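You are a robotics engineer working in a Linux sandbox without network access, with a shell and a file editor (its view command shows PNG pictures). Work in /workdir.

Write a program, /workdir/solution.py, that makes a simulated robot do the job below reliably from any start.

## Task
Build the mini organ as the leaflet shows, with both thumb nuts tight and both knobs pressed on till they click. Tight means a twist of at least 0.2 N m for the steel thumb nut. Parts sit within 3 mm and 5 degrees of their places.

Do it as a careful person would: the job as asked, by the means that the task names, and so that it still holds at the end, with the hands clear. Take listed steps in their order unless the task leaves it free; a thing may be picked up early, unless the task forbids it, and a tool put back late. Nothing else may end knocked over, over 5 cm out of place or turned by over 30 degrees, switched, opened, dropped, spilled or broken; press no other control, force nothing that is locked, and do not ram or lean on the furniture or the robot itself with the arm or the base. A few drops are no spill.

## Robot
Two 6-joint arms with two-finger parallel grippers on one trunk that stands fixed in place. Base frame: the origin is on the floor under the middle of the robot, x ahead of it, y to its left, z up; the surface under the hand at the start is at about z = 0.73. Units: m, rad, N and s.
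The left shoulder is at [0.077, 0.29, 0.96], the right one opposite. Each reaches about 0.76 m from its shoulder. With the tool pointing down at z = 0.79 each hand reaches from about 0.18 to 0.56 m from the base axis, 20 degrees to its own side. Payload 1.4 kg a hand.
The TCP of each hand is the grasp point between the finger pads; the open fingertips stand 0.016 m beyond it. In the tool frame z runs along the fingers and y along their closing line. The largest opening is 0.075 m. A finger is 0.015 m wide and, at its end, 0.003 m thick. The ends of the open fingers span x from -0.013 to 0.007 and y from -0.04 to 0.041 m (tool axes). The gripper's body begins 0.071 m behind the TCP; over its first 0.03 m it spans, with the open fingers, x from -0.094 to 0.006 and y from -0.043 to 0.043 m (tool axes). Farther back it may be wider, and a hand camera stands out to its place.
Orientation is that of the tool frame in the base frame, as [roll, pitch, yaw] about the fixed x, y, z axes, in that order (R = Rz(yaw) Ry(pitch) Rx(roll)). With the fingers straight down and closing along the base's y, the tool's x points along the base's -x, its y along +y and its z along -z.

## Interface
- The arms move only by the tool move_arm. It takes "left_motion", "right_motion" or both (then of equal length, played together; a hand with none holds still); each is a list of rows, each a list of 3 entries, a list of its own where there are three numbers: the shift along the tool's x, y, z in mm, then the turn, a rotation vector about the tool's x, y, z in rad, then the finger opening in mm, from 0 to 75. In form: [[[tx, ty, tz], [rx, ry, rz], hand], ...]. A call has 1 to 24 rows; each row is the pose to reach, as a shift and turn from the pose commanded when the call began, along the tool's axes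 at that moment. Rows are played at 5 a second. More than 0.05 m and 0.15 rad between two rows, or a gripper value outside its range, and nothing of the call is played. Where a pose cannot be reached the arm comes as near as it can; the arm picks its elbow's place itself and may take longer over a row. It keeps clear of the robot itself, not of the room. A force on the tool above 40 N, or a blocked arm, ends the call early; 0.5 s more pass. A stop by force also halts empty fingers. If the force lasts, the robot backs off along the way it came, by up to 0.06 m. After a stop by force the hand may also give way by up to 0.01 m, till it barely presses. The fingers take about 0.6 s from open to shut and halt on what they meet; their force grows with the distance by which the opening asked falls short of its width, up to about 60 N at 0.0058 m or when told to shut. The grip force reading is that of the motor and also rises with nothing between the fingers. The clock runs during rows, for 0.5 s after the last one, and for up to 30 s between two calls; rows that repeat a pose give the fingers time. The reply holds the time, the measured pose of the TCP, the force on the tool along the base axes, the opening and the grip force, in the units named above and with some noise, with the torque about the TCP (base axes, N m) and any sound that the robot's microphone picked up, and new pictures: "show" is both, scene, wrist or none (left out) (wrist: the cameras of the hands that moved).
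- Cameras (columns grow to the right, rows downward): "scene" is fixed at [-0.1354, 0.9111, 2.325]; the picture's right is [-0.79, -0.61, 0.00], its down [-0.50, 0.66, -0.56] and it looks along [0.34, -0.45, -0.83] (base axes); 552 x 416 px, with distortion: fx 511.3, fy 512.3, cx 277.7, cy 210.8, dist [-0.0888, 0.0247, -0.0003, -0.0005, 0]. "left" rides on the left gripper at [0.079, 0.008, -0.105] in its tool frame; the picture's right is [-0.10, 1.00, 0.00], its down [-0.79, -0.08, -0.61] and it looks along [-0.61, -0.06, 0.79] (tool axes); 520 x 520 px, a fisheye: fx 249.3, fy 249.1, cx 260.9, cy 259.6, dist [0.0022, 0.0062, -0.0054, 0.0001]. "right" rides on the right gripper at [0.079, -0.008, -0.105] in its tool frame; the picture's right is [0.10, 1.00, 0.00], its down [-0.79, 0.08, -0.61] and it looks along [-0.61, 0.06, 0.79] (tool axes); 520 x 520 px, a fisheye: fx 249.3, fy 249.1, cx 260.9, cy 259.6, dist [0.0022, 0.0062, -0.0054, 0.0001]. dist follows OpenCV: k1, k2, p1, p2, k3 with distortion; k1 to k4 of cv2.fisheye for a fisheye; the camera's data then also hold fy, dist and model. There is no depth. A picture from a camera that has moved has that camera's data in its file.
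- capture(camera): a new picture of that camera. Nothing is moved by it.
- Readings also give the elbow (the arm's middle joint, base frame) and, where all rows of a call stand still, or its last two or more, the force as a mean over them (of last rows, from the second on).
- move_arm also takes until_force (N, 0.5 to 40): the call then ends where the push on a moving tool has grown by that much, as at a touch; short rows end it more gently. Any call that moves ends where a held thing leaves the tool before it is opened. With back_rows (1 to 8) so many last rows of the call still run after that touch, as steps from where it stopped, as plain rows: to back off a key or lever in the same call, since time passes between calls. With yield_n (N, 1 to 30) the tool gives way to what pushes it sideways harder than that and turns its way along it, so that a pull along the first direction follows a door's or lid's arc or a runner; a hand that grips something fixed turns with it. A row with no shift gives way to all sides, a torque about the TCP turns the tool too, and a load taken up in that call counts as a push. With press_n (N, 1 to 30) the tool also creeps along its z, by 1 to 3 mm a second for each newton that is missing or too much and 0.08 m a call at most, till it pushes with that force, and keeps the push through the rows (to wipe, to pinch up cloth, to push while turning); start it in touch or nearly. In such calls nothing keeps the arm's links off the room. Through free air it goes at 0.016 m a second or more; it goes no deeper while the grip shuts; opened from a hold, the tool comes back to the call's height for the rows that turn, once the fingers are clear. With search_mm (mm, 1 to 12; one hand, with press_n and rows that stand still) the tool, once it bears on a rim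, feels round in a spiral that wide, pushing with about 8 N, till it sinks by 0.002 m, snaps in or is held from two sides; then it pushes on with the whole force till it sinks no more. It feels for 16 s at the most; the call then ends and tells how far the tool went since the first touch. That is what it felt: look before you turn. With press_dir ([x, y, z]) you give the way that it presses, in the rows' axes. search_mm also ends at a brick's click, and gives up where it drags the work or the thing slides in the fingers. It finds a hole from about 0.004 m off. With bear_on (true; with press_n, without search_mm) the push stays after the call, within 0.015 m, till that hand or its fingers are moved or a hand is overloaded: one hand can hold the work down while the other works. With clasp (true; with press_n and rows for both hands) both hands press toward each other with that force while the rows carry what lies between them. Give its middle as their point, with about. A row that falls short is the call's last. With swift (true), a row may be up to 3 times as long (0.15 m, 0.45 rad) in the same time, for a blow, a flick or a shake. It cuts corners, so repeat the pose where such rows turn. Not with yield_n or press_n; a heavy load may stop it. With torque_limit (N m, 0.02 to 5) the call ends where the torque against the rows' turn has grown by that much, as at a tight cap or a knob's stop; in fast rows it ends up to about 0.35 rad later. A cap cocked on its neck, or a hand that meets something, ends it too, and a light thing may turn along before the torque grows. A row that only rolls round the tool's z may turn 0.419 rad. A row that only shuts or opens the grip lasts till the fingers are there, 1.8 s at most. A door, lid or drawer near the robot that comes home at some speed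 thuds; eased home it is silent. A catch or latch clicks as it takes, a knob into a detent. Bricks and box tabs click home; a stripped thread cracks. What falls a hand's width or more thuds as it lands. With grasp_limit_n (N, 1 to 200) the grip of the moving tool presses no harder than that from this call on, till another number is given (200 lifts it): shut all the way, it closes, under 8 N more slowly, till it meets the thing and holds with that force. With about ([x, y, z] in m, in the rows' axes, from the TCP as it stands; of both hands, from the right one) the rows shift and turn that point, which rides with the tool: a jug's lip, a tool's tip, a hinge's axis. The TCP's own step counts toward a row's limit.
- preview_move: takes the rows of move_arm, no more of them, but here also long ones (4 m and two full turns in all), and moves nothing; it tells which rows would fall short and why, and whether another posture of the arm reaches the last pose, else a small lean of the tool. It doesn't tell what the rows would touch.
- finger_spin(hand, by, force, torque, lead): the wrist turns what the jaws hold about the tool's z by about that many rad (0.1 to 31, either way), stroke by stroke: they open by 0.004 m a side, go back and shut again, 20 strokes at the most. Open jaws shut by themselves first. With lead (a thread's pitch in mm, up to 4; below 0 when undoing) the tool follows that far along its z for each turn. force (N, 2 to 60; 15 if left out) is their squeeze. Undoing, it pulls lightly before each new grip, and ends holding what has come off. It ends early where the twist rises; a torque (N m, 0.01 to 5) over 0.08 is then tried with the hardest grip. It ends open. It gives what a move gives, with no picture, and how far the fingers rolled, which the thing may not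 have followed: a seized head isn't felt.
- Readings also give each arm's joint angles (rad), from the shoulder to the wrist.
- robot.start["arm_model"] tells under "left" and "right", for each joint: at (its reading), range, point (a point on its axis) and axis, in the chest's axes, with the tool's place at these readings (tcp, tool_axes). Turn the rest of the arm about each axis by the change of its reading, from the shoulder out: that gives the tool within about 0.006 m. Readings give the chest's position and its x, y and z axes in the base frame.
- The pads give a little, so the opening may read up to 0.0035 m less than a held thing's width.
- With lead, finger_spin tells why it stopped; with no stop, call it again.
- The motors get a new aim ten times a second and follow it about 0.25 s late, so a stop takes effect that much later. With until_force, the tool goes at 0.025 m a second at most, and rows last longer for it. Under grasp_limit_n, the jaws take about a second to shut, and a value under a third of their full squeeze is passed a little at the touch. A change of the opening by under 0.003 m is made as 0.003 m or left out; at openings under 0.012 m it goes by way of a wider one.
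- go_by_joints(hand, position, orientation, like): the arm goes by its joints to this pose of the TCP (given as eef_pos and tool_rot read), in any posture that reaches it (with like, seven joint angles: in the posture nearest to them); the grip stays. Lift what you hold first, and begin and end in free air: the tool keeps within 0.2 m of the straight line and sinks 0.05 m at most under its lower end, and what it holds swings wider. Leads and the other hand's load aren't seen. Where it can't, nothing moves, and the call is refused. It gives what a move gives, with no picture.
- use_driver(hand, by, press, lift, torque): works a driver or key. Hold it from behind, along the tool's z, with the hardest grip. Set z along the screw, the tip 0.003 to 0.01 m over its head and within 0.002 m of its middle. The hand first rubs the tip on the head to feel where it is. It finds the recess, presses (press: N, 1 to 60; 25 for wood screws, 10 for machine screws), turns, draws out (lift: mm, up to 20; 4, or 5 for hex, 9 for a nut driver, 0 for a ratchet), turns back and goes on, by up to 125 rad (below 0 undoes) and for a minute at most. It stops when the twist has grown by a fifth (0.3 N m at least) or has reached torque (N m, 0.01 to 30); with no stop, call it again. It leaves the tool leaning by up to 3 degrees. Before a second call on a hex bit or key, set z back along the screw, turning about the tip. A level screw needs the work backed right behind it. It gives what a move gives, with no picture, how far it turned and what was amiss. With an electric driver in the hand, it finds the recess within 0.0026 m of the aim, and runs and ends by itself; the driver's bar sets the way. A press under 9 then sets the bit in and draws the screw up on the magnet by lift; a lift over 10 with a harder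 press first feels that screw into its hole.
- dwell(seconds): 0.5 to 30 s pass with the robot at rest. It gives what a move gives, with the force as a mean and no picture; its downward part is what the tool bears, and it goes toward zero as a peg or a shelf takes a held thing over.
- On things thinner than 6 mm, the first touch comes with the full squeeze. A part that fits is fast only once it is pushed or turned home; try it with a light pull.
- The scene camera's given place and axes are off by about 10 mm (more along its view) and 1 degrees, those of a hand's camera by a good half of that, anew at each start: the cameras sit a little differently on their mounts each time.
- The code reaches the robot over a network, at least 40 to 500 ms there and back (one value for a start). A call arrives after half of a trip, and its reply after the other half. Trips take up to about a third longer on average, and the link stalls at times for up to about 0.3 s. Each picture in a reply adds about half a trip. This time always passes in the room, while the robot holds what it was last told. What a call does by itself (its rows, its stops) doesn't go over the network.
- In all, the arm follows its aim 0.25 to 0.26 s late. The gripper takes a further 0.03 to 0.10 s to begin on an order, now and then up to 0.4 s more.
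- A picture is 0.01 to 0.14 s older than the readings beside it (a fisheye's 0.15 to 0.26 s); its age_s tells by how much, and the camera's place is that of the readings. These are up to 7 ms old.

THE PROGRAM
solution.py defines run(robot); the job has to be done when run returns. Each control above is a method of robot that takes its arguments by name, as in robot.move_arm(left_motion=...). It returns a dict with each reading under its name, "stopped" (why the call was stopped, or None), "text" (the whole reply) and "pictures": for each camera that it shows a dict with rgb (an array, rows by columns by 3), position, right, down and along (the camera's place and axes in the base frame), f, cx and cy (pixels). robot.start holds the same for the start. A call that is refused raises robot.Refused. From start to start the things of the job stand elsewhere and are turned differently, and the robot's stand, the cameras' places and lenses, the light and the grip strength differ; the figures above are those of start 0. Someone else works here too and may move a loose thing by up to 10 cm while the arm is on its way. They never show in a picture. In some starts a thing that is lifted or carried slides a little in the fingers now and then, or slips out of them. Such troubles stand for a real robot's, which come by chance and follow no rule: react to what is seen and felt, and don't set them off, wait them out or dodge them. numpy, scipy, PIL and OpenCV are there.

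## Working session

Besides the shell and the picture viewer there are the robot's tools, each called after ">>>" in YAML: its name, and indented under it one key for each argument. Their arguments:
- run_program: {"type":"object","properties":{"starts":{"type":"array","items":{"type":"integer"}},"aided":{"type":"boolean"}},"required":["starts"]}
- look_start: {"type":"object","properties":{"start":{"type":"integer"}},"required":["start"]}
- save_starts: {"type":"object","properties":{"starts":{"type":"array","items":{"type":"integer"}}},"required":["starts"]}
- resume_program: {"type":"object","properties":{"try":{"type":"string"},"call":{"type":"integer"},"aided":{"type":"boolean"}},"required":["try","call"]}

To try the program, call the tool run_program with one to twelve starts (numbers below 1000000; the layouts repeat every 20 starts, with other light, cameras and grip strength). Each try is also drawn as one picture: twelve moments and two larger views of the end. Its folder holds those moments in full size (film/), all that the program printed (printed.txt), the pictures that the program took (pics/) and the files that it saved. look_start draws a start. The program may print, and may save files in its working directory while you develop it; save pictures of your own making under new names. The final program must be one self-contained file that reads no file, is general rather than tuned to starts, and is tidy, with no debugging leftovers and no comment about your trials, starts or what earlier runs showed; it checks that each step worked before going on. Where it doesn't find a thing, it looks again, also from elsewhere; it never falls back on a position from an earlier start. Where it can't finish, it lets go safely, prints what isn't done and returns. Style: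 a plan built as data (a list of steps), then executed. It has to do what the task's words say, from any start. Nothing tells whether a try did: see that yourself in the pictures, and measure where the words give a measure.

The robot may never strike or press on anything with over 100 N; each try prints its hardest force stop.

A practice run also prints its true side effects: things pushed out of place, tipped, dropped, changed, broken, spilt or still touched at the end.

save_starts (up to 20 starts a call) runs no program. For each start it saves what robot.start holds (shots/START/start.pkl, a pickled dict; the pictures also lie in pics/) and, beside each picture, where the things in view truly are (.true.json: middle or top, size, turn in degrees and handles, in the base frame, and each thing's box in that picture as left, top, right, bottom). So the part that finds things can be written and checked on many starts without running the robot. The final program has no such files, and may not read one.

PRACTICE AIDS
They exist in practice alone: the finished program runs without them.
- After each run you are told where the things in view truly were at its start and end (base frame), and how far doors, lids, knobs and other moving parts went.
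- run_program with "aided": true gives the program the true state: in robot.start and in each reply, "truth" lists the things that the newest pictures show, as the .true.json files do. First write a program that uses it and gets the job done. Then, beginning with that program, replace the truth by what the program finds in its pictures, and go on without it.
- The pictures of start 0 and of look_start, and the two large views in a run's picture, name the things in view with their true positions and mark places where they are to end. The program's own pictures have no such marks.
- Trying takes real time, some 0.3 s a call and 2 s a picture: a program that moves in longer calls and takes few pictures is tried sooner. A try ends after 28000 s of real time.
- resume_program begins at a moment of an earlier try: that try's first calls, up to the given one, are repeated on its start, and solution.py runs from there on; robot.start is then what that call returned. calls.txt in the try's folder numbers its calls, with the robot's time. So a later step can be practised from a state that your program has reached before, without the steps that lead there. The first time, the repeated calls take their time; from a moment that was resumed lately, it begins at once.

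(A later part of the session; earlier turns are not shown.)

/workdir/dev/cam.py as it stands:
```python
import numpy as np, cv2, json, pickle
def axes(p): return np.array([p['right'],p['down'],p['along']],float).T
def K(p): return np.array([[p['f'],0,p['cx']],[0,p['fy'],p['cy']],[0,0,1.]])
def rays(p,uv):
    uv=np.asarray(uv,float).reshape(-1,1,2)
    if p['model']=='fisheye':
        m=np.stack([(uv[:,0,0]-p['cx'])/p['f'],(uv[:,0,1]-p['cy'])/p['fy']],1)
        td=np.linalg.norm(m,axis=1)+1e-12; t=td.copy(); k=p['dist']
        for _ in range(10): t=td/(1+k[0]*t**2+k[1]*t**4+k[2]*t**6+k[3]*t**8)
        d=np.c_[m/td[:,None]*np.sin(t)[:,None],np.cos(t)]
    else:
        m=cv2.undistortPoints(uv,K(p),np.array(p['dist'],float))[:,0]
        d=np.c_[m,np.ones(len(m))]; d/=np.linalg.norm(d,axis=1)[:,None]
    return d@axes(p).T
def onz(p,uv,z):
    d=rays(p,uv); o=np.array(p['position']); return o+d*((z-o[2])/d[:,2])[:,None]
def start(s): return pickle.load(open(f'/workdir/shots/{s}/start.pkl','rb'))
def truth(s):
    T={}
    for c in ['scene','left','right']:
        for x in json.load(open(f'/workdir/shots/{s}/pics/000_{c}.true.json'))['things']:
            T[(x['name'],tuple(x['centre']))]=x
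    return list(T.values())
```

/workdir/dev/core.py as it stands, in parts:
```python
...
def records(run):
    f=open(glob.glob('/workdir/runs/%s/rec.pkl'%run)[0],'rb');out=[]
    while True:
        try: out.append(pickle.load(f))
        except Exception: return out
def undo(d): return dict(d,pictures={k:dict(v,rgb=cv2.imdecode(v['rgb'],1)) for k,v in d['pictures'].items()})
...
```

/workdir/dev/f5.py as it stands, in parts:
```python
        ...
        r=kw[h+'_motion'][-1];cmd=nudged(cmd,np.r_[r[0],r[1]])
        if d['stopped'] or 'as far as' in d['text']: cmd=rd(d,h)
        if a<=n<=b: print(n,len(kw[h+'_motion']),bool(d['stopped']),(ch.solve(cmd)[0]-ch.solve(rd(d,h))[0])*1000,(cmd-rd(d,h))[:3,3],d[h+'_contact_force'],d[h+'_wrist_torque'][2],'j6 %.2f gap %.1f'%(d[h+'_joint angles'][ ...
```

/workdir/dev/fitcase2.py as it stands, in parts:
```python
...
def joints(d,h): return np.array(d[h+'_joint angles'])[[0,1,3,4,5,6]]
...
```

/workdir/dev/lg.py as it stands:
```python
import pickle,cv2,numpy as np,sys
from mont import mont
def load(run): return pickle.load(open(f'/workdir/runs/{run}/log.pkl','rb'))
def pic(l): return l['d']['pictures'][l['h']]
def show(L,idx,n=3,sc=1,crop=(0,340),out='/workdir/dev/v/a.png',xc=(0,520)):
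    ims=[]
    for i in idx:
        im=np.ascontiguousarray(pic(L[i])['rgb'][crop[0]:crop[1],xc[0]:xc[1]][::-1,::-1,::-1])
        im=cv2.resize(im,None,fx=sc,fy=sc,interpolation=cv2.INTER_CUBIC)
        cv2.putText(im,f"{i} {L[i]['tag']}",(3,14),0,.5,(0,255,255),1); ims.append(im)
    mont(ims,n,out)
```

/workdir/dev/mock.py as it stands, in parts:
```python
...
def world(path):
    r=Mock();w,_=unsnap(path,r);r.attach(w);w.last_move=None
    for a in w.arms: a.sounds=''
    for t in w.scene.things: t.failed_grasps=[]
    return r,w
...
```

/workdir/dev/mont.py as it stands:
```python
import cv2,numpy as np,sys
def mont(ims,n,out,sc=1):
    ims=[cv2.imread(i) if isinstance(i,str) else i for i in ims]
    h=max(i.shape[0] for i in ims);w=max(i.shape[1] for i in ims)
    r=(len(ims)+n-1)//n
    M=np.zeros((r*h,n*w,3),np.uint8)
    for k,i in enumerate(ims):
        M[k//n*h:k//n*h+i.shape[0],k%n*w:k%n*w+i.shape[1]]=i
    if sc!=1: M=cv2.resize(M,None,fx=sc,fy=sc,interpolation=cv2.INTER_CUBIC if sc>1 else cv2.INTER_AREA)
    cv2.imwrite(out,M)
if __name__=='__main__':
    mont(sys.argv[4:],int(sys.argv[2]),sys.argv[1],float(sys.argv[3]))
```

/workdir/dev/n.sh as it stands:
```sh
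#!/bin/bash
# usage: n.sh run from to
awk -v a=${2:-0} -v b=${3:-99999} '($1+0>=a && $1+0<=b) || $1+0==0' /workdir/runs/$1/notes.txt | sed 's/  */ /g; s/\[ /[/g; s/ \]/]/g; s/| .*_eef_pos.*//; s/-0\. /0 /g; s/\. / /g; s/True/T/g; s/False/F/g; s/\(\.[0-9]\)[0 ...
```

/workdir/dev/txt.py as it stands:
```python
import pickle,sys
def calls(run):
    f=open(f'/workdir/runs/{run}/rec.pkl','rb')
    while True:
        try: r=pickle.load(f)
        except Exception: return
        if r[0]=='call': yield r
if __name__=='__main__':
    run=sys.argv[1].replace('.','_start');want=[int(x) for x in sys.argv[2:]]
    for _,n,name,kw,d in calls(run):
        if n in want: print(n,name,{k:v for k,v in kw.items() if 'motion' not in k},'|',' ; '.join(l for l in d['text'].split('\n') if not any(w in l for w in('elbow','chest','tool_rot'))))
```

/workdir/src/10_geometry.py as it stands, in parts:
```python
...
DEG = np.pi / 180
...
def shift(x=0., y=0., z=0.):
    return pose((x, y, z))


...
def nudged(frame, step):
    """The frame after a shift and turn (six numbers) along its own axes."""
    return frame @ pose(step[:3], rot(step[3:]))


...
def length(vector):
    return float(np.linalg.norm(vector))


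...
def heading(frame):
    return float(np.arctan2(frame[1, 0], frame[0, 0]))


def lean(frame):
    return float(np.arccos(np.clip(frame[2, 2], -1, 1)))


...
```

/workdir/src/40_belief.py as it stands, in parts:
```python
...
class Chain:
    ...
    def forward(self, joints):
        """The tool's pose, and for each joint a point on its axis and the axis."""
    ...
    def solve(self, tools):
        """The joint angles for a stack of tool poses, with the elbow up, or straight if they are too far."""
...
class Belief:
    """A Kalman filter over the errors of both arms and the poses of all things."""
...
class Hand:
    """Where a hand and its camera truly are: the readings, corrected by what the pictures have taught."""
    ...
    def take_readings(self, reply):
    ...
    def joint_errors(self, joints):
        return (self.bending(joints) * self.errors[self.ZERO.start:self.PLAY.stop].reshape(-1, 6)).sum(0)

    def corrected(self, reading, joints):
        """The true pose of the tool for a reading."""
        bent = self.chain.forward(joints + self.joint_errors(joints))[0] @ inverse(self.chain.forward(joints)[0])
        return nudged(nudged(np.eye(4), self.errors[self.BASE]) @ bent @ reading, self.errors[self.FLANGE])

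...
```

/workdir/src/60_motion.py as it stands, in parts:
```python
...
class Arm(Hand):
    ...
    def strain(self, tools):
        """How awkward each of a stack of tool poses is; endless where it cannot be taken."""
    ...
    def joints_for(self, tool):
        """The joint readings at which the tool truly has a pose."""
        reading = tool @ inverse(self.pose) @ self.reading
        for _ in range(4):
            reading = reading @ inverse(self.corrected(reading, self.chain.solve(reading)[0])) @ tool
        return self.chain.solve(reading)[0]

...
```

View /workdir/dev/v/a.png

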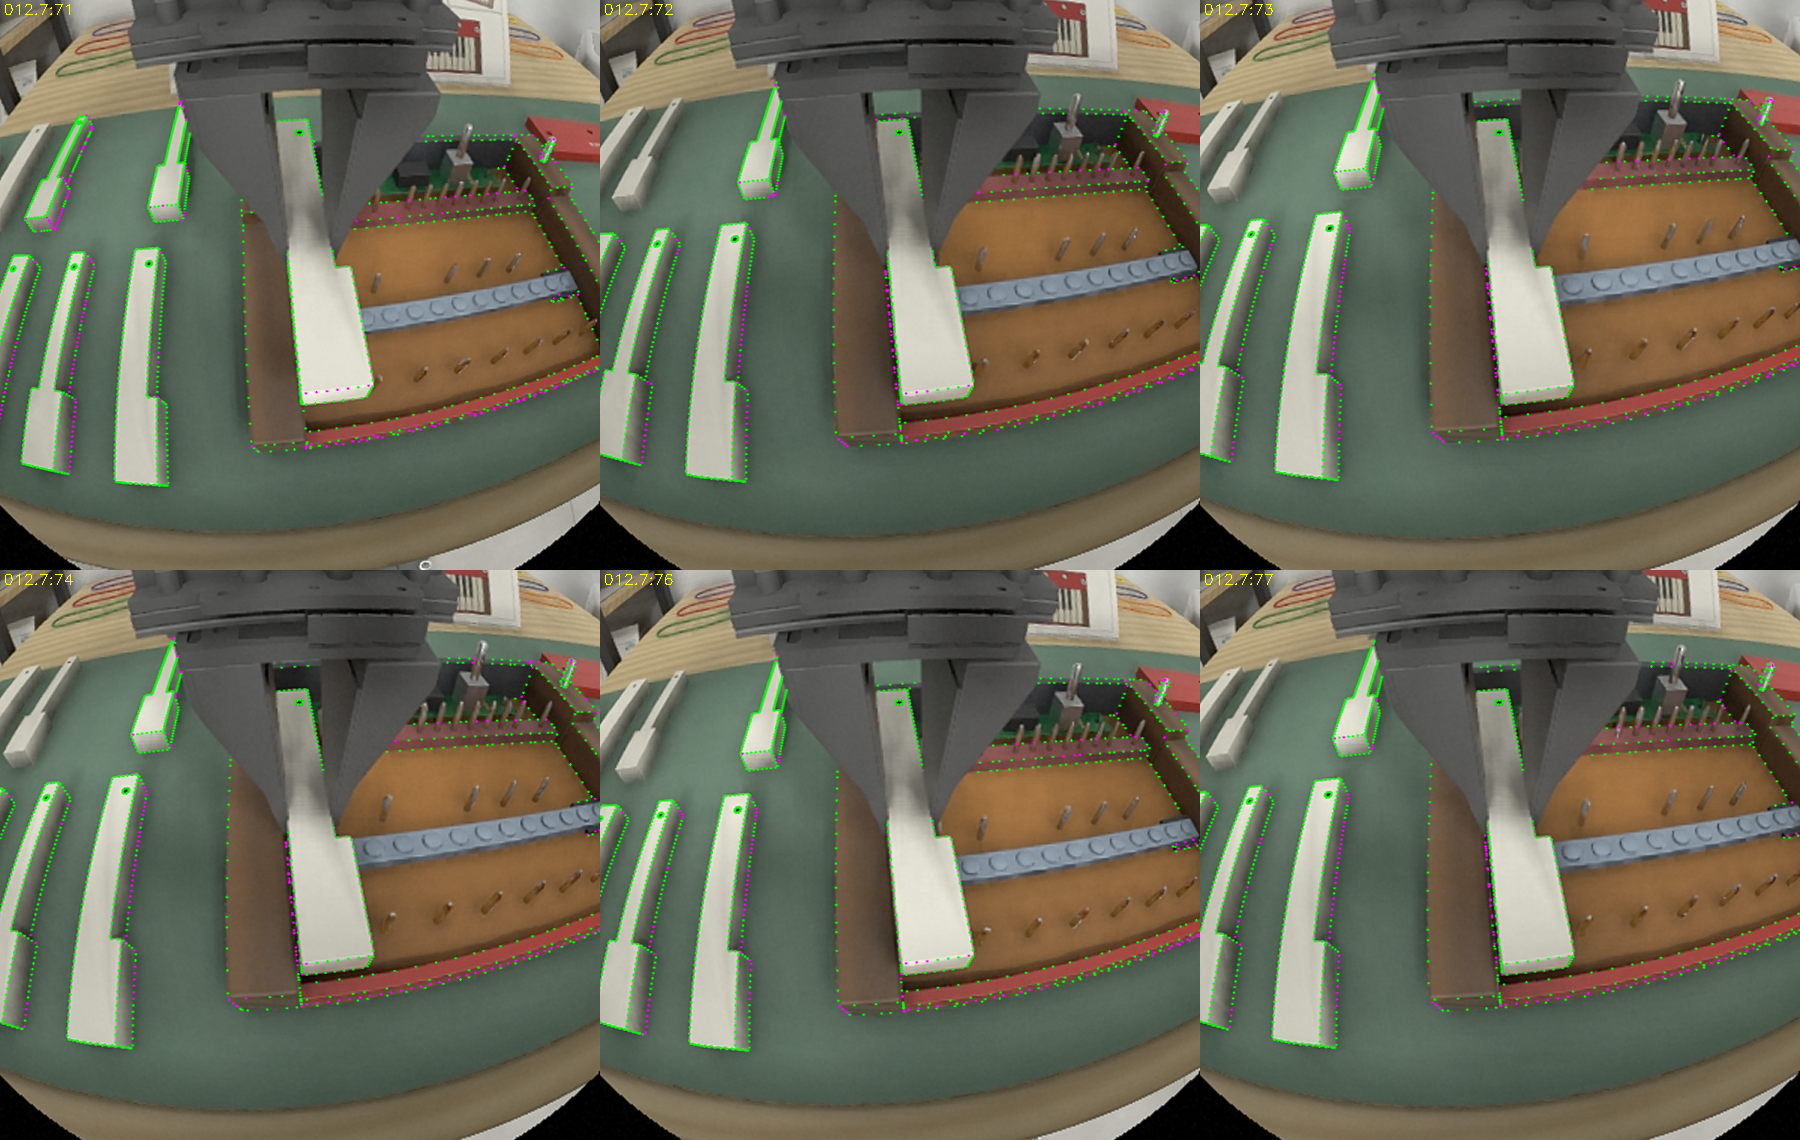

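```bash
cd /workdir/dev; W=150 ./n.sh 012_start3 55 175 | grep -v search
```

```text
 56 178 shut [-1.9 0.8 -0.2 0.1 -0.4 0.] gap 15.6 of 16.6 57.7
 59 187 carry TT [-1.9 0.1 2.1 0.4 0.4 0.2]
 62 192 PLAN ('E/B key', [551.0, -8.0], 'right', 'cost 1.8', [-2.0, -3.0, 7.0], 'pitch 38', F)
 66 206 pick E/B key T moved [0.4 0.1 0.2 0 0 -0.] miss [-1.3 -4.2 -7.5]
 67 208 pick E/B key T moved [0.4 0.4 0.2 0.2 -0.1 0.] miss [1.2 0 -0.6]
 68 210 PICK FAILED E/B key
 69 213 PLAN ('E/B key', [551.0, -8.0], 'right', 'cost 3.7', [22.0, -3.0, 8.0], 'pitch 38', F)
 70 215 pick E/B key T moved [0.1 0.1 0 0.1 0 0.] miss [-0.2 -0.9 -0.4]
 71 218 pick E/B key T moved [0.3 0.1 0 0.1 0 0.] miss [2.9 1.9 7.]
 73 221 shut [-1.5 -0.1 -1.5 0 -0.2 -0.] gap 15.6 of 16.6 58.4
 76 230 carry TT [1.9 -0.3 -3 0.6 -10 0.3] at [10.3 6.7 48.8 1.3 -10.6 0.2]
 76 230 STUCK the E/B key has slid in the fingers
 79 239 carry TT [1.5 -0.4 -2.7 0.3 -10 0.3] at [162.2 19.3 24.3 8.1 -7.4 90.]
 82 245 PLAN ('E/B key', [553.0, -76.0], 'right', 'cost 2.7', [-12.0, -3.0, 6.0], 'pitch 20', F)
 83 249 things + ['C/F key'] - ['E/B key']
 83 249 pick E/B key F moved [0 0 0 0 0 0.] miss [-6.8 -5 -12.5]
 83 249 PICK FAILED E/B key
 94 290 things + ['E/B key'] - ['C/F key']
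 94 290 PLAN ('E/B key', [554.0, -79.0], 'right', 'cost 1.0', [-12.0, -3.0, 6.0], 'pitch 20', F)
 97 303 pick E/B key T moved [3.8 -6.7 1 0.1 -0.1 0.] miss [-5.1 -4.9 -3.7]
 98 305 pick E/B key T moved [1.9 0.4 -0.1 2 0.2 0.5] miss [4 1.3 -0.5]
100 309 PICK FAILED E/B key
101 311 PLAN ('E/B key', [553.0, -77.0], 'right', 'cost 3.2', [22.0, -3.0, 8.0], 'pitch 38', F)
102 315 pick E/B key T moved [0 0.7 0.2 -0.1 0 -0.1] miss [0.7 1.2 -5.6]
103 318 pick E/B key T moved [0.3 0.8 -0.1 -0.4 -0.2 -0.1] miss [-8.9 -2.9 -13.8]
103 318 PICK FAILED E/B key
104 320 PLAN ('E/B key', [553.0, -77.0], 'right', 'cost 3.5', [-2.0, -3.0, 5.0], 'pitch 10', [552.0, -80.0])
106 330 pick E/B key T moved [-4.9 5.2 -1.2 0.1 0.7 -0.2] miss [14.3 4.4 8.7]
107 333 pick E/B key T moved [-0.2 -1 -0.1 -1.2 0.5 -0.3] miss [-11.9 -4.8 1.]
107 333 PICK FAILED E/B key
108 336 PLAN ('E/B key', [554.0, -77.0], 'right', 'cost 4.0', [-8.0, -3.0, 13.0], 'pitch 45', F)
111 347 pick E/B key T moved [-0.1 0.4 0.6 0.1 -0.8 0.1] miss [-0.2 0.6 -2.6]
113 351 pick E/B key T moved [-0.1 0.5 0.8 0 -0.8 0.1] miss [0.6 0.4 0.3]
115 353 shut [-1 -1 -0.8 0.2 0.2 -0.3] gap 15.2 of 16.6 57.9
117 362 carry TT [0.3 -0.2 0.8 1.2 0.1 0.] at [-1.4 0.6 46.6 1.2 0.6 0.3]
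118 364 carry TT [0.3 -0.2 0.7 1.3 0.2 0.1] at [0.1 0.1 24.5 0.2 0 0.]
119 366 carry TT [0.4 -0.2 0.9 1.1 0 0.1] at [-0.2 -0.1 14.2 -0.2 -0.3 0.3]
120 368 carry TT [0.2 0 0.8 1.1 0 0.2] at [0.5 0.2 0.1 0 -0.3 0.3]
122 372 SEATED E/B key T [-0.3 0.2 -0.3 0.4 -0.8 0.2]
122 372 PLAN ('high C key', [684.0, 308.0], 'left', 'cost 4.9', [-12.0, 0.0, 8.0], 'pitch 45', [552.0, -32.0])
125 382 pick high C key T moved [0 -0.1 0 -0.1 -0.1 0.] miss [-2 -1 -3.6]
126 385 pick high C key T moved [-0.1 -0.1 -0.1 -0.3 0 0.] miss [-1.4 -0.6 -0.6]
128 388 shut [-0.4 -0.2 0.4 -0.2 0 0.] gap 21.5 of 22.3 57.9
131 397 carry TT [-1 0.1 -0.2 -0.1 0 0.1]
134 403 PLAN ('high C key', [552.0, -31.0], 'right', 'cost 2.4', [-8.0, 0.0, 12.0], 'pitch 30', F)
138 416 pick high C key T moved [0.6 -0.1 0 0 0.2 0.1] miss [0.4 -0.9 0.]
139 419 pick high C key T moved [0.6 0.2 0 0 0.1 0.1] miss [0.1 -1.4 -2.]
141 422 shut [0.1 -1.1 0 -0.1 0 -0.2] gap 21.1 of 22.3 58.2
144 430 carry TT [1.3 0.2 2.6 -0.3 1.5 0.2] at [1.5 0.9 55.9 0.4 0.4 0.1]
145 432 carry TT [1.7 -0.1 3.6 -0.3 0.6 -0.] at [0.6 -0.7 27.6 0.2 -0.9 -0.4]
146 434 carry TT [1.9 -0.2 4.1 -0.4 0.1 -0.1] at [0.7 -0.1 14.3 -0.1 -0.8 -0.2]
147 436 carry TT [2 -0.3 4.2 -0.4 0 -0.1] at [1 0.9 10.9 0.1 -0.7 0.]
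147 436 NOT ON high C key [[1 0.9 11.6]
 [1 0.8 10.3]]
148 438 carry TT [1.8 -0.4 4.3 -0.5 0.1 -0.2] at [0 -1.1 48.8 -0.3 0.1 -0.1]
149 441 things + [] - ['black key']
149 441 carry TT [1.9 -0.4 4.5 -0.5 -0.1 -0.2] at [1.1 0.2 25.7 0 -0.6 0.2]
150 442 carry TT [1.8 -0.4 4.5 -0.5 -0.1 -0.1] at [0 0.8 24.7 0.2 -0.2 0.3]
151 444 carry TT [1.8 -0.3 4.3 -0.6 0.1 -0.] at [0 0.5 22.7 0.1 0.2 0.]
152 446 carry TT [1.9 -0.3 4.3 -0.6 0 -0.1] at [0.4 0.3 13.9 0.1 0 -0.2]
153 447 carry TT [1.9 -0.3 4.4 -0.6 -0.1 -0.1] at [1.6 0.7 10.9 0.3 -0.5 -0.1]
153 447 NOT ON high C key [[1.6 0.6 11.4]
 [1.6 0.8 10.4]]
154 450 carry TT [1.7 -0.4 4.5 -0.5 0 -0.1] at [-0.3 -0.4 49.2 0.2 0.2 -0.2]
155 452 carry TT [1.6 -0.4 4.6 -0.6 0 -0.1] at [1.1 0.4 25.4 0.1 -0.1 -0.1]
156 454 carry TT [1.8 -0.3 4.4 -0.4 0 0.] at [0.1 -0.3 12.5 0 0.3 0.]
157 455 carry TT [2 -0.3 4.3 -0.4 -0.1 -0.] at [1.1 0.1 10.6 0.1 0 0.1]
157 455 NOT ON high C key [[1.1 0.1 10.6]
 [1.1 0 10.7]]
158 458 carry TT [1.9 -0.3 4.3 -0.3 0 -0.] at [-0.3 0.5 49 0 0.1 0.1]
159 460 carry TT [1.8 -0.3 4.3 -0.3 0 0.1] at [-0.9 0.1 25 -0.1 0 0.2]
160 462 carry TT [2 -0.3 4.2 -0.4 0 0.1] at [0.1 0.7 13.8 0 -0.3 -0.3]
161 463 carry TT [2.1 -0.3 4.2 -0.5 -0.1 0.1] at [1.1 1 10.6 -0.2 -0.7 -0.2]
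161 463 NOT ON high C key [[1 0.8 11.3]
 [1.1 1.2 10.]]
162 466 carry TT [1.8 -0.4 4.4 -0.6 0 0.] at [-2.1 0 48.1 -0.3 0.2 0.1]
163 468 carry TT [1.8 -0.3 4.3 -0.7 0.1 0.1] at [0.3 0.7 25 0.2 0.2 0.1]
164 469 carry TT [2 -0.3 4.2 -0.6 0 0.1] at [0.8 0.3 13.9 -0.1 -0.2 -0.4]
165 471 carry TT [2.1 -0.3 4.3 -0.5 -0.1 0.1] at [1.3 1.3 11 -0.2 -0.7 -0.1]
165 471 NOT ON high C key [[1.3 1.2 11.7]
 [1.3 1.4 10.3]]
166 473 carry TT [2 -0.3 4.3 -0.5 0 0.] at [-1.1 0.8 47 -0.4 0.3 0.1]
167 475 carry TT [1.8 -0.4 4.4 -0.7 0 0.1] at [0.7 -0.4 26.1 -0.1 -0.3 0.2]
168 477 carry TT [1.9 -0.3 4.3 -0.6 0 0.1] at [0.3 -0.2 14.1 0.6 -0.1 -0.2]
169 479 carry TT [2 -0.3 4.3 -0.5 -0.1 0.1] at [1.3 0 11 0.5 -0.4 -0.2]
169 479 NOT ON high C key [[1.3 -0.2 11.4]
 [1.3 0.2 10.6]]
169 479 STUCK the high C key does not go on
172 489 carry TT [1.8 -0.2 4.5 -0.5 -0.2 0.1] at [165.1 39.4 25.6 -0.2 0 90.]
175 495 end cpu 54.9
```

```bash
cd /workdir/dev; W=150 ./n.sh 012_start18 0 175 | cut -c1-150
```

```text
 2 8 things + ['case'] - []
 3 13 things + ['C/F key', 'D/G/A key', 'C/F key', 'strip', 'black key', 'nut'] - []
 4 21 things + ['E/B key', 'D/G/A key', 'knob'] - ['nut']
 5 25 things + ['nut', 'nut'] - []
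 6 32 things + ['high C key'] - []
 7 36 things + ['E/B key'] - []
 11 53 things + ['board', 'black key'] - []
 12 58 things + ['black key', 'black key', 'black key'] - []
 13 64 things + ['cover', 'knob'] - []
 15 71 search [338.2 491.2 738.] ['C/F key']
 17 79 search [490.7 492.2 738.] ['C/F key']
 18 83 search [643.2 493.3 738.] ['C/F key']
 19 87 search [344.1 -336.4 738.] ['C/F key']
 21 94 search [496.5 -335.3 738.] ['C/F key']
 22 97 search [649 -334.3 738.] ['C/F key']
 23 100 search [340.6 160.1 738.] ['C/F key']
 25 108 search [339.4 325.6 738.] ['C/F key']
 26 111 search [645.5 162.3 738.] ['C/F key']
 27 115 search [644.3 327.8 738.] ['C/F key']
 28 118 search [342.9 -170.9 738.] ['C/F key']
 30 126 search [341.7 -5.4 738.] ['C/F key']
 31 130 search [647.8 -168.7 738.] ['C/F key']
 32 134 search [646.7 -3.2 738.] ['C/F key']
 33 137 search [493 161.2 738.] ['C/F key']
 35 146 search [491.9 326.7 738.] ['C/F key']
 36 149 search [495.4 -169.8 738.] ['C/F key']
 38 157 search [494.2 -4.3 738.] ['C/F key']
 39 160 handy [403.7 49.3] from [533.7 79.3]
 39 160 search [643.6 371.9] ['C/F key']
 41 169 search [703.6 461.9] ['C/F key']
 42 172 search [583.6 461.9] ['C/F key']
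 43 175 search [583.6 281.9] ['C/F key']
 44 179 search [703.6 281.9] ['C/F key']
 45 182 PLAN ('black key', [371.0, -75.0], 'right', 'cost 3.2', [0.0, 0.0, 18.0], 'pitch 5', [480.0, -296.0])
 48 197 pick black key T moved [0 0 0 0 0 -0.] miss [-1 0.6 -1.5]
 49 199 pick black key T moved [0 0 0 0 0 -0.] miss [-0.9 0.8 1.4]
 51 202 shut [-1 0.4 0.3 0 -0.3 0.2] gap 9.6 of 10.3 59.8
 55 216 carry TF [-1.8 0.4 0.6 -0.4 1.6 -0.3]
 58 222 PLAN None
 58 222 Traceback (most recent call last):
 File "solution.py", line 2003, in run
 try: experiment(r)
 ~~~~~~~~~~^^^
 File "solution.py", line 2009, in experiment
 w = Builder(r); w.survey(); snap(w);w.bring_near();snap(w)
 ~~~~~~~~~~~~^^
 File "solution.py", line 1761, in bring_near
 self.clear_way(self.scene.case, place)
 ~~~~~~~~~~~~~~^^^^^^^^^^^^^^^^^^^^^^^^
 File "solution.py", line 1753, in clear_way
 raise Stuck(f'the way for the {thing.kind} cannot be cleared')
<run_path>.Stuck: the way for the case cannot be cleared

 58 222 end cpu 41.2
```

```bash
cd /workdir/dev; cat f5.py; cat > f6.py <<'E'
from core import *
run=sys.argv[1].replace('.','_start');a,b=int(sys.argv[2]),int(sys.argv[3])
R=[r for r in records(run) if r[0]=='call'];st=undo(R[0][4]);B=Belief();H={n:Hand(B,st,n) for n in('left','right')};cmd={n:H[n].reading for n in H}
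for _,n,name,kw,d in R[1:]:
    for h in H:
        if h+'_motion' in kw:
            r=kw[h+'_motion'][-1];cmd[h]=nudged(cmd[h],np.r_[r[0],r[1]]);H[h].take_readings(d)
            if a<=n<=b: print(n,h[0],'rows',len(kw[h+'_motion']),'t %.1f'%d['t'],H[h].reading[:3,3].round(),'j',H[h].joints.round(2),'lag',((H[h].chain.solve(cmd[h])[0]-H[h].chain.solve(H[h].reading)[0])*1000).round(),'F',np.round(d[h+'_contact_force']))
            if d['stopped'] or 'as far as' in d['text']: cmd[h]=H[h].reading
E
python f6.py 012.3 94 116; python f6.py 012.3 64 73
```

```text
from core import *
from txt import calls
import sys
np.set_printoptions(precision=1,suppress=True,linewidth=200)
def rd(d,h): return pose(np.array(d[h+'_eef_pos'])*1000,Rotation.from_euler('xyz',d[h+'_tool_rot']).as_matrix())
run,h,a,b=sys.argv[1].replace('.','_start'),sys.argv[2],int(sys.argv[3]),int(sys.argv[4])
for _,n,name,kw,d in calls(run):
    if n==0: ch=Chain(d,h);cmd=rd(d,h);continue
    if h+'_motion' in kw:
        r=kw[h+'_motion'][-1];cmd=nudged(cmd,np.r_[r[0],r[1]])
        if d['stopped'] or 'as far as' in d['text']: cmd=rd(d,h)
        if a<=n<=b: print(n,len(kw[h+'_motion']),bool(d['stopped']),(ch.solve(cmd)[0]-ch.solve(rd(d,h))[0])*1000,(cmd-rd(d,h))[:3,3],d[h+'_contact_force'],d[h+'_wrist_torque'][2],'j6 %.2f gap %.1f'%(d[h+'_joint angles'][6],d[h+'_finger_gap']*1000))
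94 l rows 21 t 289.6 [607.  46. 939.] j [0.49 0.84 0.96 0.59 1.89 0.42] lag [ 3.  6. -2.  1. -1.  2.] F [-3.  2.  0.]
95 l rows 21 t 295.7 [272. 413. 941.] j [-0.47 -0.18  2.13  0.94  1.57 -0.15] lag [ 2.  2. -2.  6.  1.  6.] F [ 0.  1. -0.]
96 r rows 22 t 300.7 [567. -84. 866.] j [ 0.38  1.24  0.32  1.37  1.25 -1.19] lag [  2.  55. -94.  69.   1.  -4.] F [-3. -1. -1.]
97 r rows 6 t 302.6 [568. -83. 833.] j [ 0.38  1.26  0.41  1.28  1.25 -1.2 ] lag [  0. -27.  43. -22.   1.   2.] F [ 5.  2. -1.]
98 r rows 7 t 305.2 [573. -78. 782.] j [ 0.39  1.32  0.5   1.13  1.26 -1.19] lag [ 0.  0. 18. -2.  0.  3.] F [ 0. -1. -0.]
99 r rows 4 t 307.1 [570. -79. 782.] j [ 0.38  1.36  0.42  1.2   1.25 -1.19] lag [ -3.  27. -31.  28.  -1.  -7.] F [-5. -2.  2.]
100 r rows 5 t 308.8 [566. -83. 761.] j [ 0.38  1.38  0.45  1.17  1.25 -1.2 ] lag [-2.  9. -4. -3. -1. -1.] F [1. 1. 2.]
101 r rows 9 t 311.3 [568. -85. 858.] j [ 0.38  1.23  0.38  1.33  1.25 -1.21] lag [  -0.   49. -127.  156.    0.   -1.] F [-11.  -4.  -3.]
102 r rows 13 t 315.0 [564. -53. 825.] j [ 0.34  1.2   0.61  1.09  0.96 -1.18] lag [ -2. -16.  18.  -3.  -5.  -2.] F [7. 1. 0.]
103 r rows 7 t 317.7 [557. -56. 765.] j [ 0.34  1.21  0.83  0.87  0.95 -1.18] lag [ -2. -16.   7.  -4.  -3.  -4.] F [1. 0. 0.]
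104 r rows 9 t 320.4 [560. -57. 880.] j [ 0.34  1.15  0.5   1.24  0.95 -1.18] lag [ 0.  6.  3.  2. -2. -3.] F [-7. -2.  0.]
105 r rows 18 t 325.2 [518. -67. 866.] j [0.32 1.18 0.5  1.3  1.17 0.33] lag [-2. -2. -8.  4.  2. -0.] F [-1.  0. -0.]
106 r rows 23 t 330.5 [566. -71. 838.] j [0.3  1.2  0.57 1.28 1.4  1.84] lag [ -1. -23.  33. -18.   0.   3.] F [6. 2. 0.]
107 r rows 7 t 332.9 [552. -74. 782.] j [0.3  1.16 0.86 1.05 1.41 1.85] lag [ 1. -2.  5. -4.  0.  2.] F [ 0. -0. -0.]
108 r rows 8 t 335.7 [553. -74. 875.] j [0.3  1.1  0.62 1.34 1.41 1.85] lag [ 1.  6. 11. -5. -0. -1.] F [-1. -0. -0.]
109 r rows 19 t 340.7 [515. -82. 864.] j [0.28 1.04 0.79 1.13 1.13 0.3 ] lag [-2. -3.  1.  1. -8. -9.] F [ 2.  1. -0.]
110 r rows 19 t 345.1 [564. -84. 860.] j [ 0.26  1.    0.89  0.97  0.83 -1.26] lag [ -3.  -9.  12. -12.  -4.   3.] F [-4.  0. -0.]
111 r rows 6 t 347.0 [565. -87. 834.] j [ 0.25  1.02  0.97  0.88  0.83 -1.26] lag [ 0.  7. -4.  3. -2.  2.] F [-7. -1.  0.]
112 r rows 1 t 348.5 [565. -86. 834.] j [ 0.25  1.02  0.96  0.88  0.83 -1.26] lag [-1.  4. -0.  1. -3.  2.] F [-1. -1. -1.]
113 r rows 7 t 350.6 [565. -87. 778.] j [ 0.25  1.09  1.06  0.7   0.82 -1.25] lag [-2. 11. -9.  7. -3.  2.] F [0. 1. 1.]
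114 r rows 4 t 352.2 [564. -87. 767.] j [ 0.25  1.11  1.07  0.68  0.82 -1.25] lag [ -3.  11. -11.   8.  -3.  -6.] F [-1.  0.  1.]
115 r rows 1 t 353.3 [564. -87. 767.] j [ 0.25  1.12  1.06  0.68  0.81 -1.26] lag [-1.  6. -2.  2.  1. -0.] F [-1. -0. -0.]
116 r rows 20 t 358.1 [ 451. -109.  867.] j [ 0.43  0.43  1.79  0.45  1.41 -0.4 ] lag [-0. -3. -4.  1. -0.  0.] F [ 4.  2. -1.]
64 l rows 13 t 199.2 [273. 414. 940.] j [-0.47 -0.18  2.13  0.94  1.56 -0.14] lag [ 4. -2. -4.  4.  5.  7.] F [ 1. -0. -0.]
65 r rows 22 t 204.3 [559. -10. 861.] j [ 0.42  1.14  0.61  1.03  0.98 -1.06] lag [  1.   7. -20.   8.  -3.  -1.] F [-6. -2. -1.]
66 r rows 6 t 206.2 [560.  -9. 829.] j [ 0.42  1.15  0.72  0.92  0.98 -1.06] lag [  1. -11.   5.  -5.  -3.  -2.] F [3. 1. 0.]
67 r rows 7 t 208.4 [562.  -3. 781.] j [ 0.43  1.19  0.83  0.74  0.98 -1.06] lag [-0. -1. -3.  3. -2. -0.] F [ 8.  3. -2.]
68 r rows 5 t 210.3 [563.  -2. 770.] j [ 0.43  1.22  0.81  0.73  0.98 -1.06] lag [  0.   1.  14. -10.  -3.   1.] F [-2. -0.  2.]
69 r rows 9 t 212.8 [563.  -4. 875.] j [ 0.43  1.15  0.53  1.07  0.98 -1.07] lag [-1. -6.  5. -6. -1. -2.] F [-4. -2. -1.]
70 r rows 6 t 215.1 [562.  18. 839.] j [ 0.46  1.23  0.53  0.98  0.99 -1.01] lag [ 1. -0.  3. -3.  1.  4.] F [-4. -2. -0.]
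71 r rows 7 t 217.8 [564.  22. 788.] j [ 0.47  1.26  0.67  0.8   0.99 -1.01] lag [  0.   2.  18. -10.  -2.   3.] F [-3. -1.  0.]
72 r rows 5 t 219.6 [560.  20. 765.] j [ 0.47  1.29  0.69  0.76  0.99 -1.01] lag [ 0. -2. 16. -9.  2.  1.] F [0. 0. 0.]
73 r rows 1 t 221.2 [561.  20. 765.] j [ 0.47  1.29  0.69  0.76  0.99 -1.01] lag [-0. -2. 14. -6. -1.  2.] F [ 8.  4. -0.]
```

```bash
cd /workdir/dev; cat t4.py p2.py; ls ../runs/012_start18; python - <<'E'
from core import *
R=records('012_start18')
L=[r for r in R if r[0]=='look']
for k,p,par in L[-1][4]['things']: print(k,p[:3,3].round(),round(heading(p)/DEG),round(lean(p)/DEG))
for t in cam.truth(18): print(t['name'],np.round(np.array(t['centre'])*1000),t['yaw'])
E
```

```text
from core import *
def istrue(sc,s,t):
    T=aligned_truth(sc,s);c=apply(t.pose,(t.shape.low+t.shape.high)/2);d=[length(c-x['f'][:3,3]) for x in T];j=int(np.argmin(d))
    if d[j]>14 or t.kind in ROUND: return None
    dy=wrapped(heading(t.pose)-heading(T[j]['f']))/DEG
    if t.kind in('strip','board'): dy=(dy+90)%180-90
    return j,d[j],dy,T[j]['tilt']
def replay(run,s,verbose):
    R=Replay(run);w=Watcher(R);sc=w.scene;t0=time.time();ims=[]
    for c in R.calls[1:]:
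        d=undo(c[4]);a=w.arms['right_motion' in c[3]];a.take_reply(d)
        if not d['pictures']: continue
        before=list(sc.things);k=w.look(a,search=bool(sc.case))
        for t in sc.things:
            if t not in before and verbose and t in k.matches:
                m=k.matches[t];tr=istrue(sc,s,t)
                if verbose(t,tr):
                    u,v=k.view.project(apply(m.pose,(t.shape.low+t.shape.high)/2));r=28 if t.kind in ROUND else 70;u=np.clip(u,r,520-r);v=np.clip(v,r,520-r)
                    im=draw(k.view.lens,[m],sc=75/r,crop=(v-r,v+r),xc=(u-r,u+r),label='%d.%d %s t%d'%(s,c[1],t.kind[:4],lean(t.pose)/DEG))
                    cv2.putText(im,'%d %d %d %d %d'%(m.edges*100,m.paint*100,m.clear*100,m.holes*100,m.ends*100 if t.kind.endswith('key') else length(m.eye)),(1,145),0,.4,(0,255,255));ims.append(im)
    txt='';used=set();T=aligned_truth(sc,s)
    for t in sc.things:
        tr=istrue(sc,s,t)
        if tr:
            used.add(tr[0])
            if tr[1]>8 or abs(tr[2])>4 or abs(lean(t.pose)/DEG-tr[3])>5: txt+=' [%s off %.1f yaw %.0f tilt %.0f/%d]'%(t.kind,tr[1],tr[2],lean(t.pose)/DEG,tr[3])
        elif t.kind not in('cover',*ROUND): txt+=' (%s %d %d t%d)'%(t.kind[:5],*t.pose[:2,3],lean(t.pose)/DEG)
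    print(s,''.join(str(sum(t.kind==k for t in sc.things)) for k in SHAPES),'%.0fs'%(time.time()-t0),txt,'miss',[(T[j]['name'][6:11],T[j]['centre'][:2],T[j]['tilt']) for j in range(len(T)) if j not in used],'mat',sc.mat.half.round(),flush=True)
    return topmap(sc,s,2.5),ims
def job(run): return replay(run,int(run.split('start')[1]),V)
if __name__=='__main__':
    import multiprocessing as mp
    cv2.setNumThreads(1)
    V=eval('lambda t,tr:'+sys.argv[1]);runs=[os.path.basename(r) for p in sys.argv[2:] for r in sorted(glob.glob('/workdir/runs/'+p))]
    res=mp.Pool(2).map(job,runs,1);mont([r[0] for r in res],4,'v/b.png');ims=[i for r in res for i in r[1]]
    if ims: mont(ims[:84],12,'v/a.png')
from p1 import *
def job(s):
    w=pickle.load(open('w/%d.pkl'%s,'rb'));sc=w.scene;p=Planner(sc,w.arms);t0=time.time();pl=p.handy_place()
    out='%d case %s -> %s (%.1f):'%(s,sc.case.pose[:2,3].round(),pl[:2,3].round(),p.reach_cost(pl[None])[0])
    for t in p.in_the_way(sc.case,pl):
        m=p.plan(t,None,[p.swept(sc.case,pl)]);out+=' %s %s'%(t.kind,m and desc(m))
        if m: t.local=m.place
    m=p.plan_pull(pl);out+=' pull %s'%(m and desc(m));sc.case.local=pl;n=0;tot=0
    for kind,seat in STEPS:
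        o=' | '+kind[:3];worst=0
        for _ in range(4):
            best=None
            for t in sc.loose(kind): best=p.plan(t,seat,beat=best.cost if best else np.inf) or best
            if not best and sc.loose(kind) and _==0 and (m:=p.plan_rake(sc.loose(kind)[0])):
                o+=' RAKE %s->%s %s'%(m.thing.pose[:2,3].round(),m.place[:2,3].round(),[t.kind for t in p.in_the_way(m.thing,m.place)]);m.thing.local=m.place;worst=9;continue
            if not best: worst=99;o+=' NONE(%s,%d)'%([t.pose[:2,3].round().tolist() for t in sc.loose(kind)],len(p.seatings(sc.loose(kind)[0],seat)) if sc.loose(kind) else 0);break
            o+=' '+desc(best);n+=1;worst=max(worst,best.cost-2*(best.place is not None)+9*(_>1))
            if best.place is None: best.thing.parent=sc.case;best.thing.local=best.seat;break
            best.thing.local=best.place
        if worst>2.5: out+=o
    return out+' moves %d %.0fs'%(n,time.time()-t0)
if __name__=='__main__':
    import multiprocessing as mp
    for o in mp.Pool(2).imap(job,[int(s) for s in sys.argv[1:]]): print(o,flush=True)
calls.txt
film
film.png
notes.txt
pics
printed.txt
rec.pkl
snap_0039.pkl
solution.py
case [533.  79. 736.] 0 0
C/F key [582. 317. 738.] 0 0
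D/G/A key [582. 261. 738.] 1 0
C/F key [406. 259. 738.] 2 0
strip [378.  78. 738.] 1 0
black key [ 480. -296.  738.] 121 0
E/B key [380. 364. 738.] -176 1
D/G/A key [581. 373. 738.] 2 0
knob [384. 317. 739.] 147 0
nut [362. 442. 738.] 149 0
nut [452. 426. 737.] 154 0
high C key [581. 430. 738.] 0 0
E/B key [580. 486. 738.] -1 0
board [ 504. -166.  738.] 0 0
black key [ 387. -145.  738.] 1 0
black key [ 386. -202.  738.] 147 0
black key [ 388. -290.  738.] 1 1
black key [ 406. -342.  738.] -22 1
cover [ 611. -206.  738.] 1 0
knob [ 542. -289.  739.] 144 0
mini organ case [535.  73. 769.] -90.0
loose white key [585. 310. 746.] -91.0
loose white key [427. 538. 740.] 4.0
loose white key [585. 478. 746.] -92.0
loose white key [409. 254. 746.] -88.0
loose white key [585. 366. 746.] -88.0
loose white key [585. 254. 746.] -89.0
loose white key [384. 358. 746.] 93.0
loose white key [585. 422. 746.] -90.0
loose black key [371. -80. 751.] -130.0
loose black key [ 386. -150.  751.] -89.0
loose black key [ 385. -207.  751.] 56.0
loose black key [ 404. -346.  751.] -113.0
loose black key [ 386. -294.  751.] -90.0
contact strip [380.  73. 742.] -90.0
encoder circuit board [ 503. -172.  763.] -90.0
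```

```bash
cd /workdir/dev; ls ../runs/012_start3/snap*; cat > t9.py <<'E'
from mock import *
np.set_printoptions(precision=2)
r,w=world(sorted(glob.glob('/workdir/runs/012_start3/snap*'))[-1])
a=w.arms[1]
print(a.errors.reshape(-1,6)*np.r_[1,1,1,57,57,57])
print(a.errors[6:36].reshape(-1,6)*57)
for j in ([ 0.38,1.24,0.32,1.37,1.25,-1.19],[0.34,1.2,0.61,1.09,0.96,-1.18],[0.26,1.,0.89,0.97,0.83,-1.26]):
    j=np.array(j);T=a.corrected(a.chain.forward(j)[0],j)
    print(j,a.joints_for(T),a.chain.solve(shift(*-a.errors[:3]) @ T) - a.joint_errors(a.chain.home),a.strain(T))
c=a.chain;print(c.limits.T,c.home)
for j3 in np.arange(0,1.2,.1):
    j=c.home.copy();j[2]=j3;_,p,_=c.forward(j);print(round(j3,1),round(length(p[3]-p[1]),1),end='; ')
E
python t9.py
```

```text
../runs/012_start3/snap_0015.pkl
../runs/012_start3/snap_0038.pkl
../runs/012_start3/snap_0051.pkl
../runs/012_start3/snap_0122.pkl
[[25.46 -2.15 -0.77  0.03 -1.31 -0.37]
 [-0.    0.03 -0.    2.99 -0.5   1.4 ]
 [ 0.   -0.01  0.01 -0.86 -0.48  0.  ]
 [-0.   -0.    0.   -0.02 -0.09 -0.06]
 [-0.    0.   -0.    0.01  0.05 -0.02]
 [-0.    0.    0.   -0.1  -0.04  0.03]
 [ 0.58  0.63  0.51 -0.15 -0.26 -0.33]
 [-2.7  -0.    3.43 -0.26 -0.01 -0.1 ]]
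[[-0.25  1.46 -0.07  2.99 -0.5   1.4 ]
 [ 0.   -0.29  0.51 -0.86 -0.48  0.  ]
 [-0.03 -0.    0.09 -0.02 -0.09 -0.06]
 [-0.12  0.01 -0.06  0.01  0.05 -0.02]
 [-0.03  0.08  0.03 -0.1  -0.04  0.03]]
[ 0.38  1.24  0.32  1.37  1.25 -1.19] [ 0.38  1.24  0.32  1.37  1.25 -1.19] [[ 0.39  0.95  0.85  1.11  1.26 -1.18]] [0.51]
[ 0.34  1.2   0.61  1.09  0.96 -1.18] [ 0.34  1.2   0.61  1.09  0.96 -1.18] [[ 0.35  1.    0.96  0.92  0.97 -1.17]] [0.05]
[ 0.26  1.    0.89  0.97  0.83 -1.26] [ 0.26  1.    0.89  0.97  0.83 -1.26] [[ 0.26  0.85  1.13  0.85  0.84 -1.25]] [0.]
[[-2.58 -1.54  0.03 -1.54  0.03 -2.06]
 [ 3.02  2.06  3.05  1.54  3.11  2.06]] [0.35 0.34 1.5  1.3  1.57 0.35]
0.0 512.5; 0.1 515.0; 0.2 516.2; 0.3 516.0; 0.4 514.6; 0.5 511.9; 0.6 507.9; 0.7 502.7; 0.8 496.2; 0.9 488.4; 1.0 479.5; 1.1 469.3; 
```

```bash
cd /workdir/runs; grep -H -i "left the tool\|leaves the tool" 0*/notes.txt | cut -c1-170; for d in 009* 010* 011* 012*; do echo -n "$d:$(grep -c ' shut ' $d/notes.txt) "; done; echo; grep -H "slid in" 0*/notes.txt | cut -c1-120
```

```text
009_start1/notes.txt: 58   175 STOP move_arm stopped in row 5 (left hand): the held thing left the tool; the commanded pose is now the measured one t: 174.7 | left_eef_po
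009_start1/notes.txt: 67   192 STOP move_arm stopped in row 5 (left hand): the held thing left the tool; the commanded pose is now the measured one t: 192.5 | left_eef_po
011_start12/notes.txt: 43   129 STOP move_arm stopped in row 6 (left hand): the held thing left the tool; the commanded pose is now the measured one t: 129.1 | left_eef_p
011_start14/notes.txt: 32   122 STOP move_arm stopped in row 6 (right hand): the held thing left the tool; the commanded pose is now the measured one t: 121.5 | left_eef_
012_start1/notes.txt:205   598 STOP move_arm stopped in row 3 (left hand): the held thing left the tool; the commanded pose is now the measured one t: 597.7 | left_eef_po
012_start1/notes.txt:224   626 STOP move_arm stopped in row 8 (left hand): the held thing left the tool; the commanded pose is now the measured one t: 626.2 | left_eef_po
012_start13/notes.txt:112   369 STOP move_arm stopped in row 7 (left hand): the held thing left the tool; the commanded pose is now the measured one t: 368.6 | left_eef_p
012_start13/notes.txt:137   408 STOP move_arm stopped in row 5 (left hand): the held thing left the tool; the commanded pose is now the measured one t: 407.8 | left_eef_p
012_start14/notes.txt: 89   248 STOP move_arm stopped in row 3 (right hand): the held thing left the tool; the commanded pose is now the measured one t: 247.7 | left_eef_
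012_start5/notes.txt:142   493 STOP move_arm stopped in row 1 (left hand): the held thing left the tool; the commanded pose is now the measured one t: 493.4 | left_eef_po
009_start0:5 009_start1:9 009_start11:5 009_start14:9 010_start20:0 010_start21:0 010_start22:0 010_start23:0 011_start0:6 011_start1:4 011_start11:6 011_start12:4 011_start14:4 011_start18:21 011_start19:6 011_start2:2 011_start3:5 011_start4:6 011_start8:2 012_start0:6 012_start1:5 012_start12:3 012_start13:6 012_start14:3 012_start18:1 012_start3:8 012_start4:6 012_start5:5 012_start6:5 012_start7:13 012_start9:3 
012_start3/notes.txt: 76   230 STUCK the E/B key has slid in the fingers
```

```bash
cd /workdir/dev; python f6.py 009.1 56 59;python f6.py 009.1 66 67; python f6.py 011.12 42 43; python f6.py 011.14 31 32; python f6.py 012.3 73 76; W=130 ./n.sh 009_start1 54 72;W=130 ./n.sh 011_start12 40 50; W=130 ./n.sh 011_start14 28 42; grep -h -A3 -i "side effect" ../runs/009_start1/printed.txt ../runs/011_start12/printed.txt; cat ../runs/011_start12/printed.txt | head -20
```

```text
56 l rows 2 t 172.1 [228.  66. 758.] j [0.68 0.42 2.42 0.24 1.37 1.65] lag [  8.  32.   8. -33.  29. -16.] F [0. 2. 9.]
57 l rows 2 t 173.2 [228.  66. 758.] j [0.68 0.42 2.42 0.24 1.37 1.65] lag [  8.  32.   8. -33.  29. -16.] F [0. 3. 9.]
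58 l rows 8 t 174.7 [228.  71. 779.] j [0.68 0.33 2.4  0.35 1.39 1.63] lag [  4. -58. -17.  67.   9.  -8.] F [ 0. -0. -1.]
59 r rows 4 t 176.7 [ 294. -412.  888.] j [-0.46  0.03  2.15  0.79  1.51 -0.16] lag [  27. -114.  -84.  214.    5.   32.] F [ 0.  0. -0.]
66 l rows 2 t 190.9 [226.  68. 758.] j [0.69 0.43 2.38 0.28 1.39 1.52] lag [ 10.  33.  11. -49.  25.   3.] F [-1.  3. 11.]
67 l rows 8 t 192.5 [227.  68. 778.] j [0.7  0.35 2.37 0.36 1.4  1.52] lag [ -1. -56. -24.  71.   8. -15.] F [ 2. -1. -2.]
42 l rows 1 t 127.4 [327. 415. 758.] j [-0.28  0.5   2.18  0.42  1.59 -0.85] lag [ 1.  2.  2. -3. -3.  2.] F [ 0. -0. -0.]
43 l rows 22 t 129.1 [328. 414. 840.] j [-0.28  0.29  2.08  0.74  1.59 -0.85] lag [ 810.  438. -716.  282.   -7. -225.] F [ 1.  1. -2.]
31 r rows 1 t 119.2 [ 439. -280.  756.] j [-0.03  0.67  1.86  0.59  1.65  1.58] lag [ 2.  4.  1. -2.  1. -3.] F [-0. -0.  2.]
32 r rows 8 t 121.5 [ 439. -280.  838.] j [-0.03  0.5   1.76  0.86  1.66  1.59] lag [ -5. -38. -50.  77.  -3.  -9.] F [-3.  0. -0.]
73 r rows 1 t 221.2 [561.  20. 765.] j [ 0.47  1.29  0.69  0.76  0.99 -1.01] lag [-0. -2. 14. -6. -1.  2.] F [ 8.  4. -0.]
74 r rows 8 t 223.4 [555.  14. 855.] j [ 0.46  1.3   0.31  1.17  0.99 -1.02] lag [  1.  17. -68.  24.   3.   4.] F [-2. -1. -1.]
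75 r rows 20 t 228.1 [404. -87. 865.] j [0.65 0.25 2.12 0.16 1.94 0.53] lag [ 3. -7.  4. -6.  5.  1.] F [2. 2. 0.]
76 r rows 6 t 229.9 [414. -79. 838.] j [0.65 0.34 2.13 0.04 1.95 0.53] lag [ 1.  6. -3.  4.  5.  5.] F [-0.  0.  0.]
 54 168 steer [-0.5 -0.7 3.] [0.1 0.4 0.1]
 55 170 steer [-1.5 -0.7 2.5] [-0.2 0.5 -0.2]
 56 172 shut [-1.8 -0.8 2.2 0.2 -0.5 0.2] gap 27.5 of 13.8 10.7
 58 175 STOP move_arm stopped in row 5 (left hand): the held thing left the tool; the commanded pose is now the measured one t: 17
 58 175 plan strip left cost 8.1 tips [0 0 2.1] pitch -10 F
 60 179 pick strip left 70.0 moved [1.7 0 -0.1 0.2 -1.5 -7.] miss [-1.6 1.1 -1.8]
 61 182 pick strip left 9.9 moved [1.7 0 -0.3 0.4 -0.9 -6.9] miss [-0.3 1.4 -1.4]
 62 184 steer [-0.5 -0.3 3.5] [0 0.2 0.]
 63 186 steer [-0.1 0.1 3.1] [-0.2 0.3 -0.1]
 64 188 steer [0 0.1 2.7] [-0.1 0.1 -0.1]
 65 190 shut [-0.4 0 2.7 0.1 -0.1 0.1] gap 29.8 of 13.8 9.5
 67 192 STOP move_arm stopped in row 5 (left hand): the held thing left the tool; the commanded pose is now the measured one t: 19
 67 192 plan strip left cost 5.1 tips [0 0 2.9] pitch -20 F
 70 201 pick strip left 70.0 moved [-0.5 -0.7 0.5 0 -0.4 -5.5] miss [1.8 -0.6 0.9]
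 71 205 pick strip left 9.8 moved [-0.2 -0.9 0.3 0.2 -1.4 -5.5] miss [-2.4 0.9 -0.1]
 72 207 steer [0.5 -0.5 0.] [0 0.2 -0.2]
 40 124 pick nut T moved [-0.3 0 0 0.1 0.5 -0.2] miss [-0.1 0.4 0.]
 42 127 shut [0.1 0.4 -0.6 -0.1 -0.2 -0.2] gap 23.3 of 24.0 54.6
 43 129 STOP move_arm stopped in row 6 (left hand): the held thing left the tool; the commanded pose is now the measured one t: 12
 43 129 STUCK the nut has slipped out of the fingers
 43 129 search [331.1 406.] ['nut']
 44 133 things + ['nut'] - []
 44 133 PLAN ('nut', [334.0, 462.0], 'left', 'cost 0.0', [0.0, 0.0, 4.0], 'pitch 0', F)
 46 140 pick nut T moved [-0.2 0 0.2 0.1 0.1 0.] miss [0.2 2.3 -1.8]
 47 142 pick nut T moved [-0.4 -0.1 0.4 0.2 0.2 0.] miss [-0.7 0.5 0.1]
 49 146 shut [1.2 0.5 0.9 -0.1 0 0.1] gap 22.2 of 24.0 55.2
 28 112 pick cover T moved [-0.1 -0.1 0 0 0 -0.] miss [1 0 0.3]
 29 115 pick cover T moved [-0.1 -0.1 0 0 0 -0.] miss [-1.8 0 -1.1]
 31 119 shut [0.5 -0.3 -0.5 0.1 0.1 -0.1] gap 57.1 of 58.5 59.8
 32 122 STOP move_arm stopped in row 6 (right hand): the held thing left the tool; the commanded pose is now the measured one t: 1
 32 122 STUCK the cover has slipped out of the fingers
 32 122 search [438.9 -281.3] ['cover']
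 34 128 things + ['cover'] - []
 34 128 PLAN ('cover', [435.0, -281.0], 'right', 'cost 0.3', [0.0, 0.0, 3.0], 'pitch 5', F)
 36 136 pick cover T moved [-0.3 -0.3 0 0 0 -0.1] miss [-0.8 0.7 -2.2]
 37 139 pick cover T moved [-0.4 -0.5 0.1 0 -0.1 -0.1] miss [-2.1 0.4 -0.9]
 39 143 shut [0.5 -1 0.1 0.1 0 0.] gap 57.1 of 58.5 60.1
 42 155 carry TT [0.2 0 -4.2 0.6 -0.5 0.1] at [1.2 -0.8 45.4 0.6 -0.1 0.]
calls 63 t 396.2 cpu 29
```

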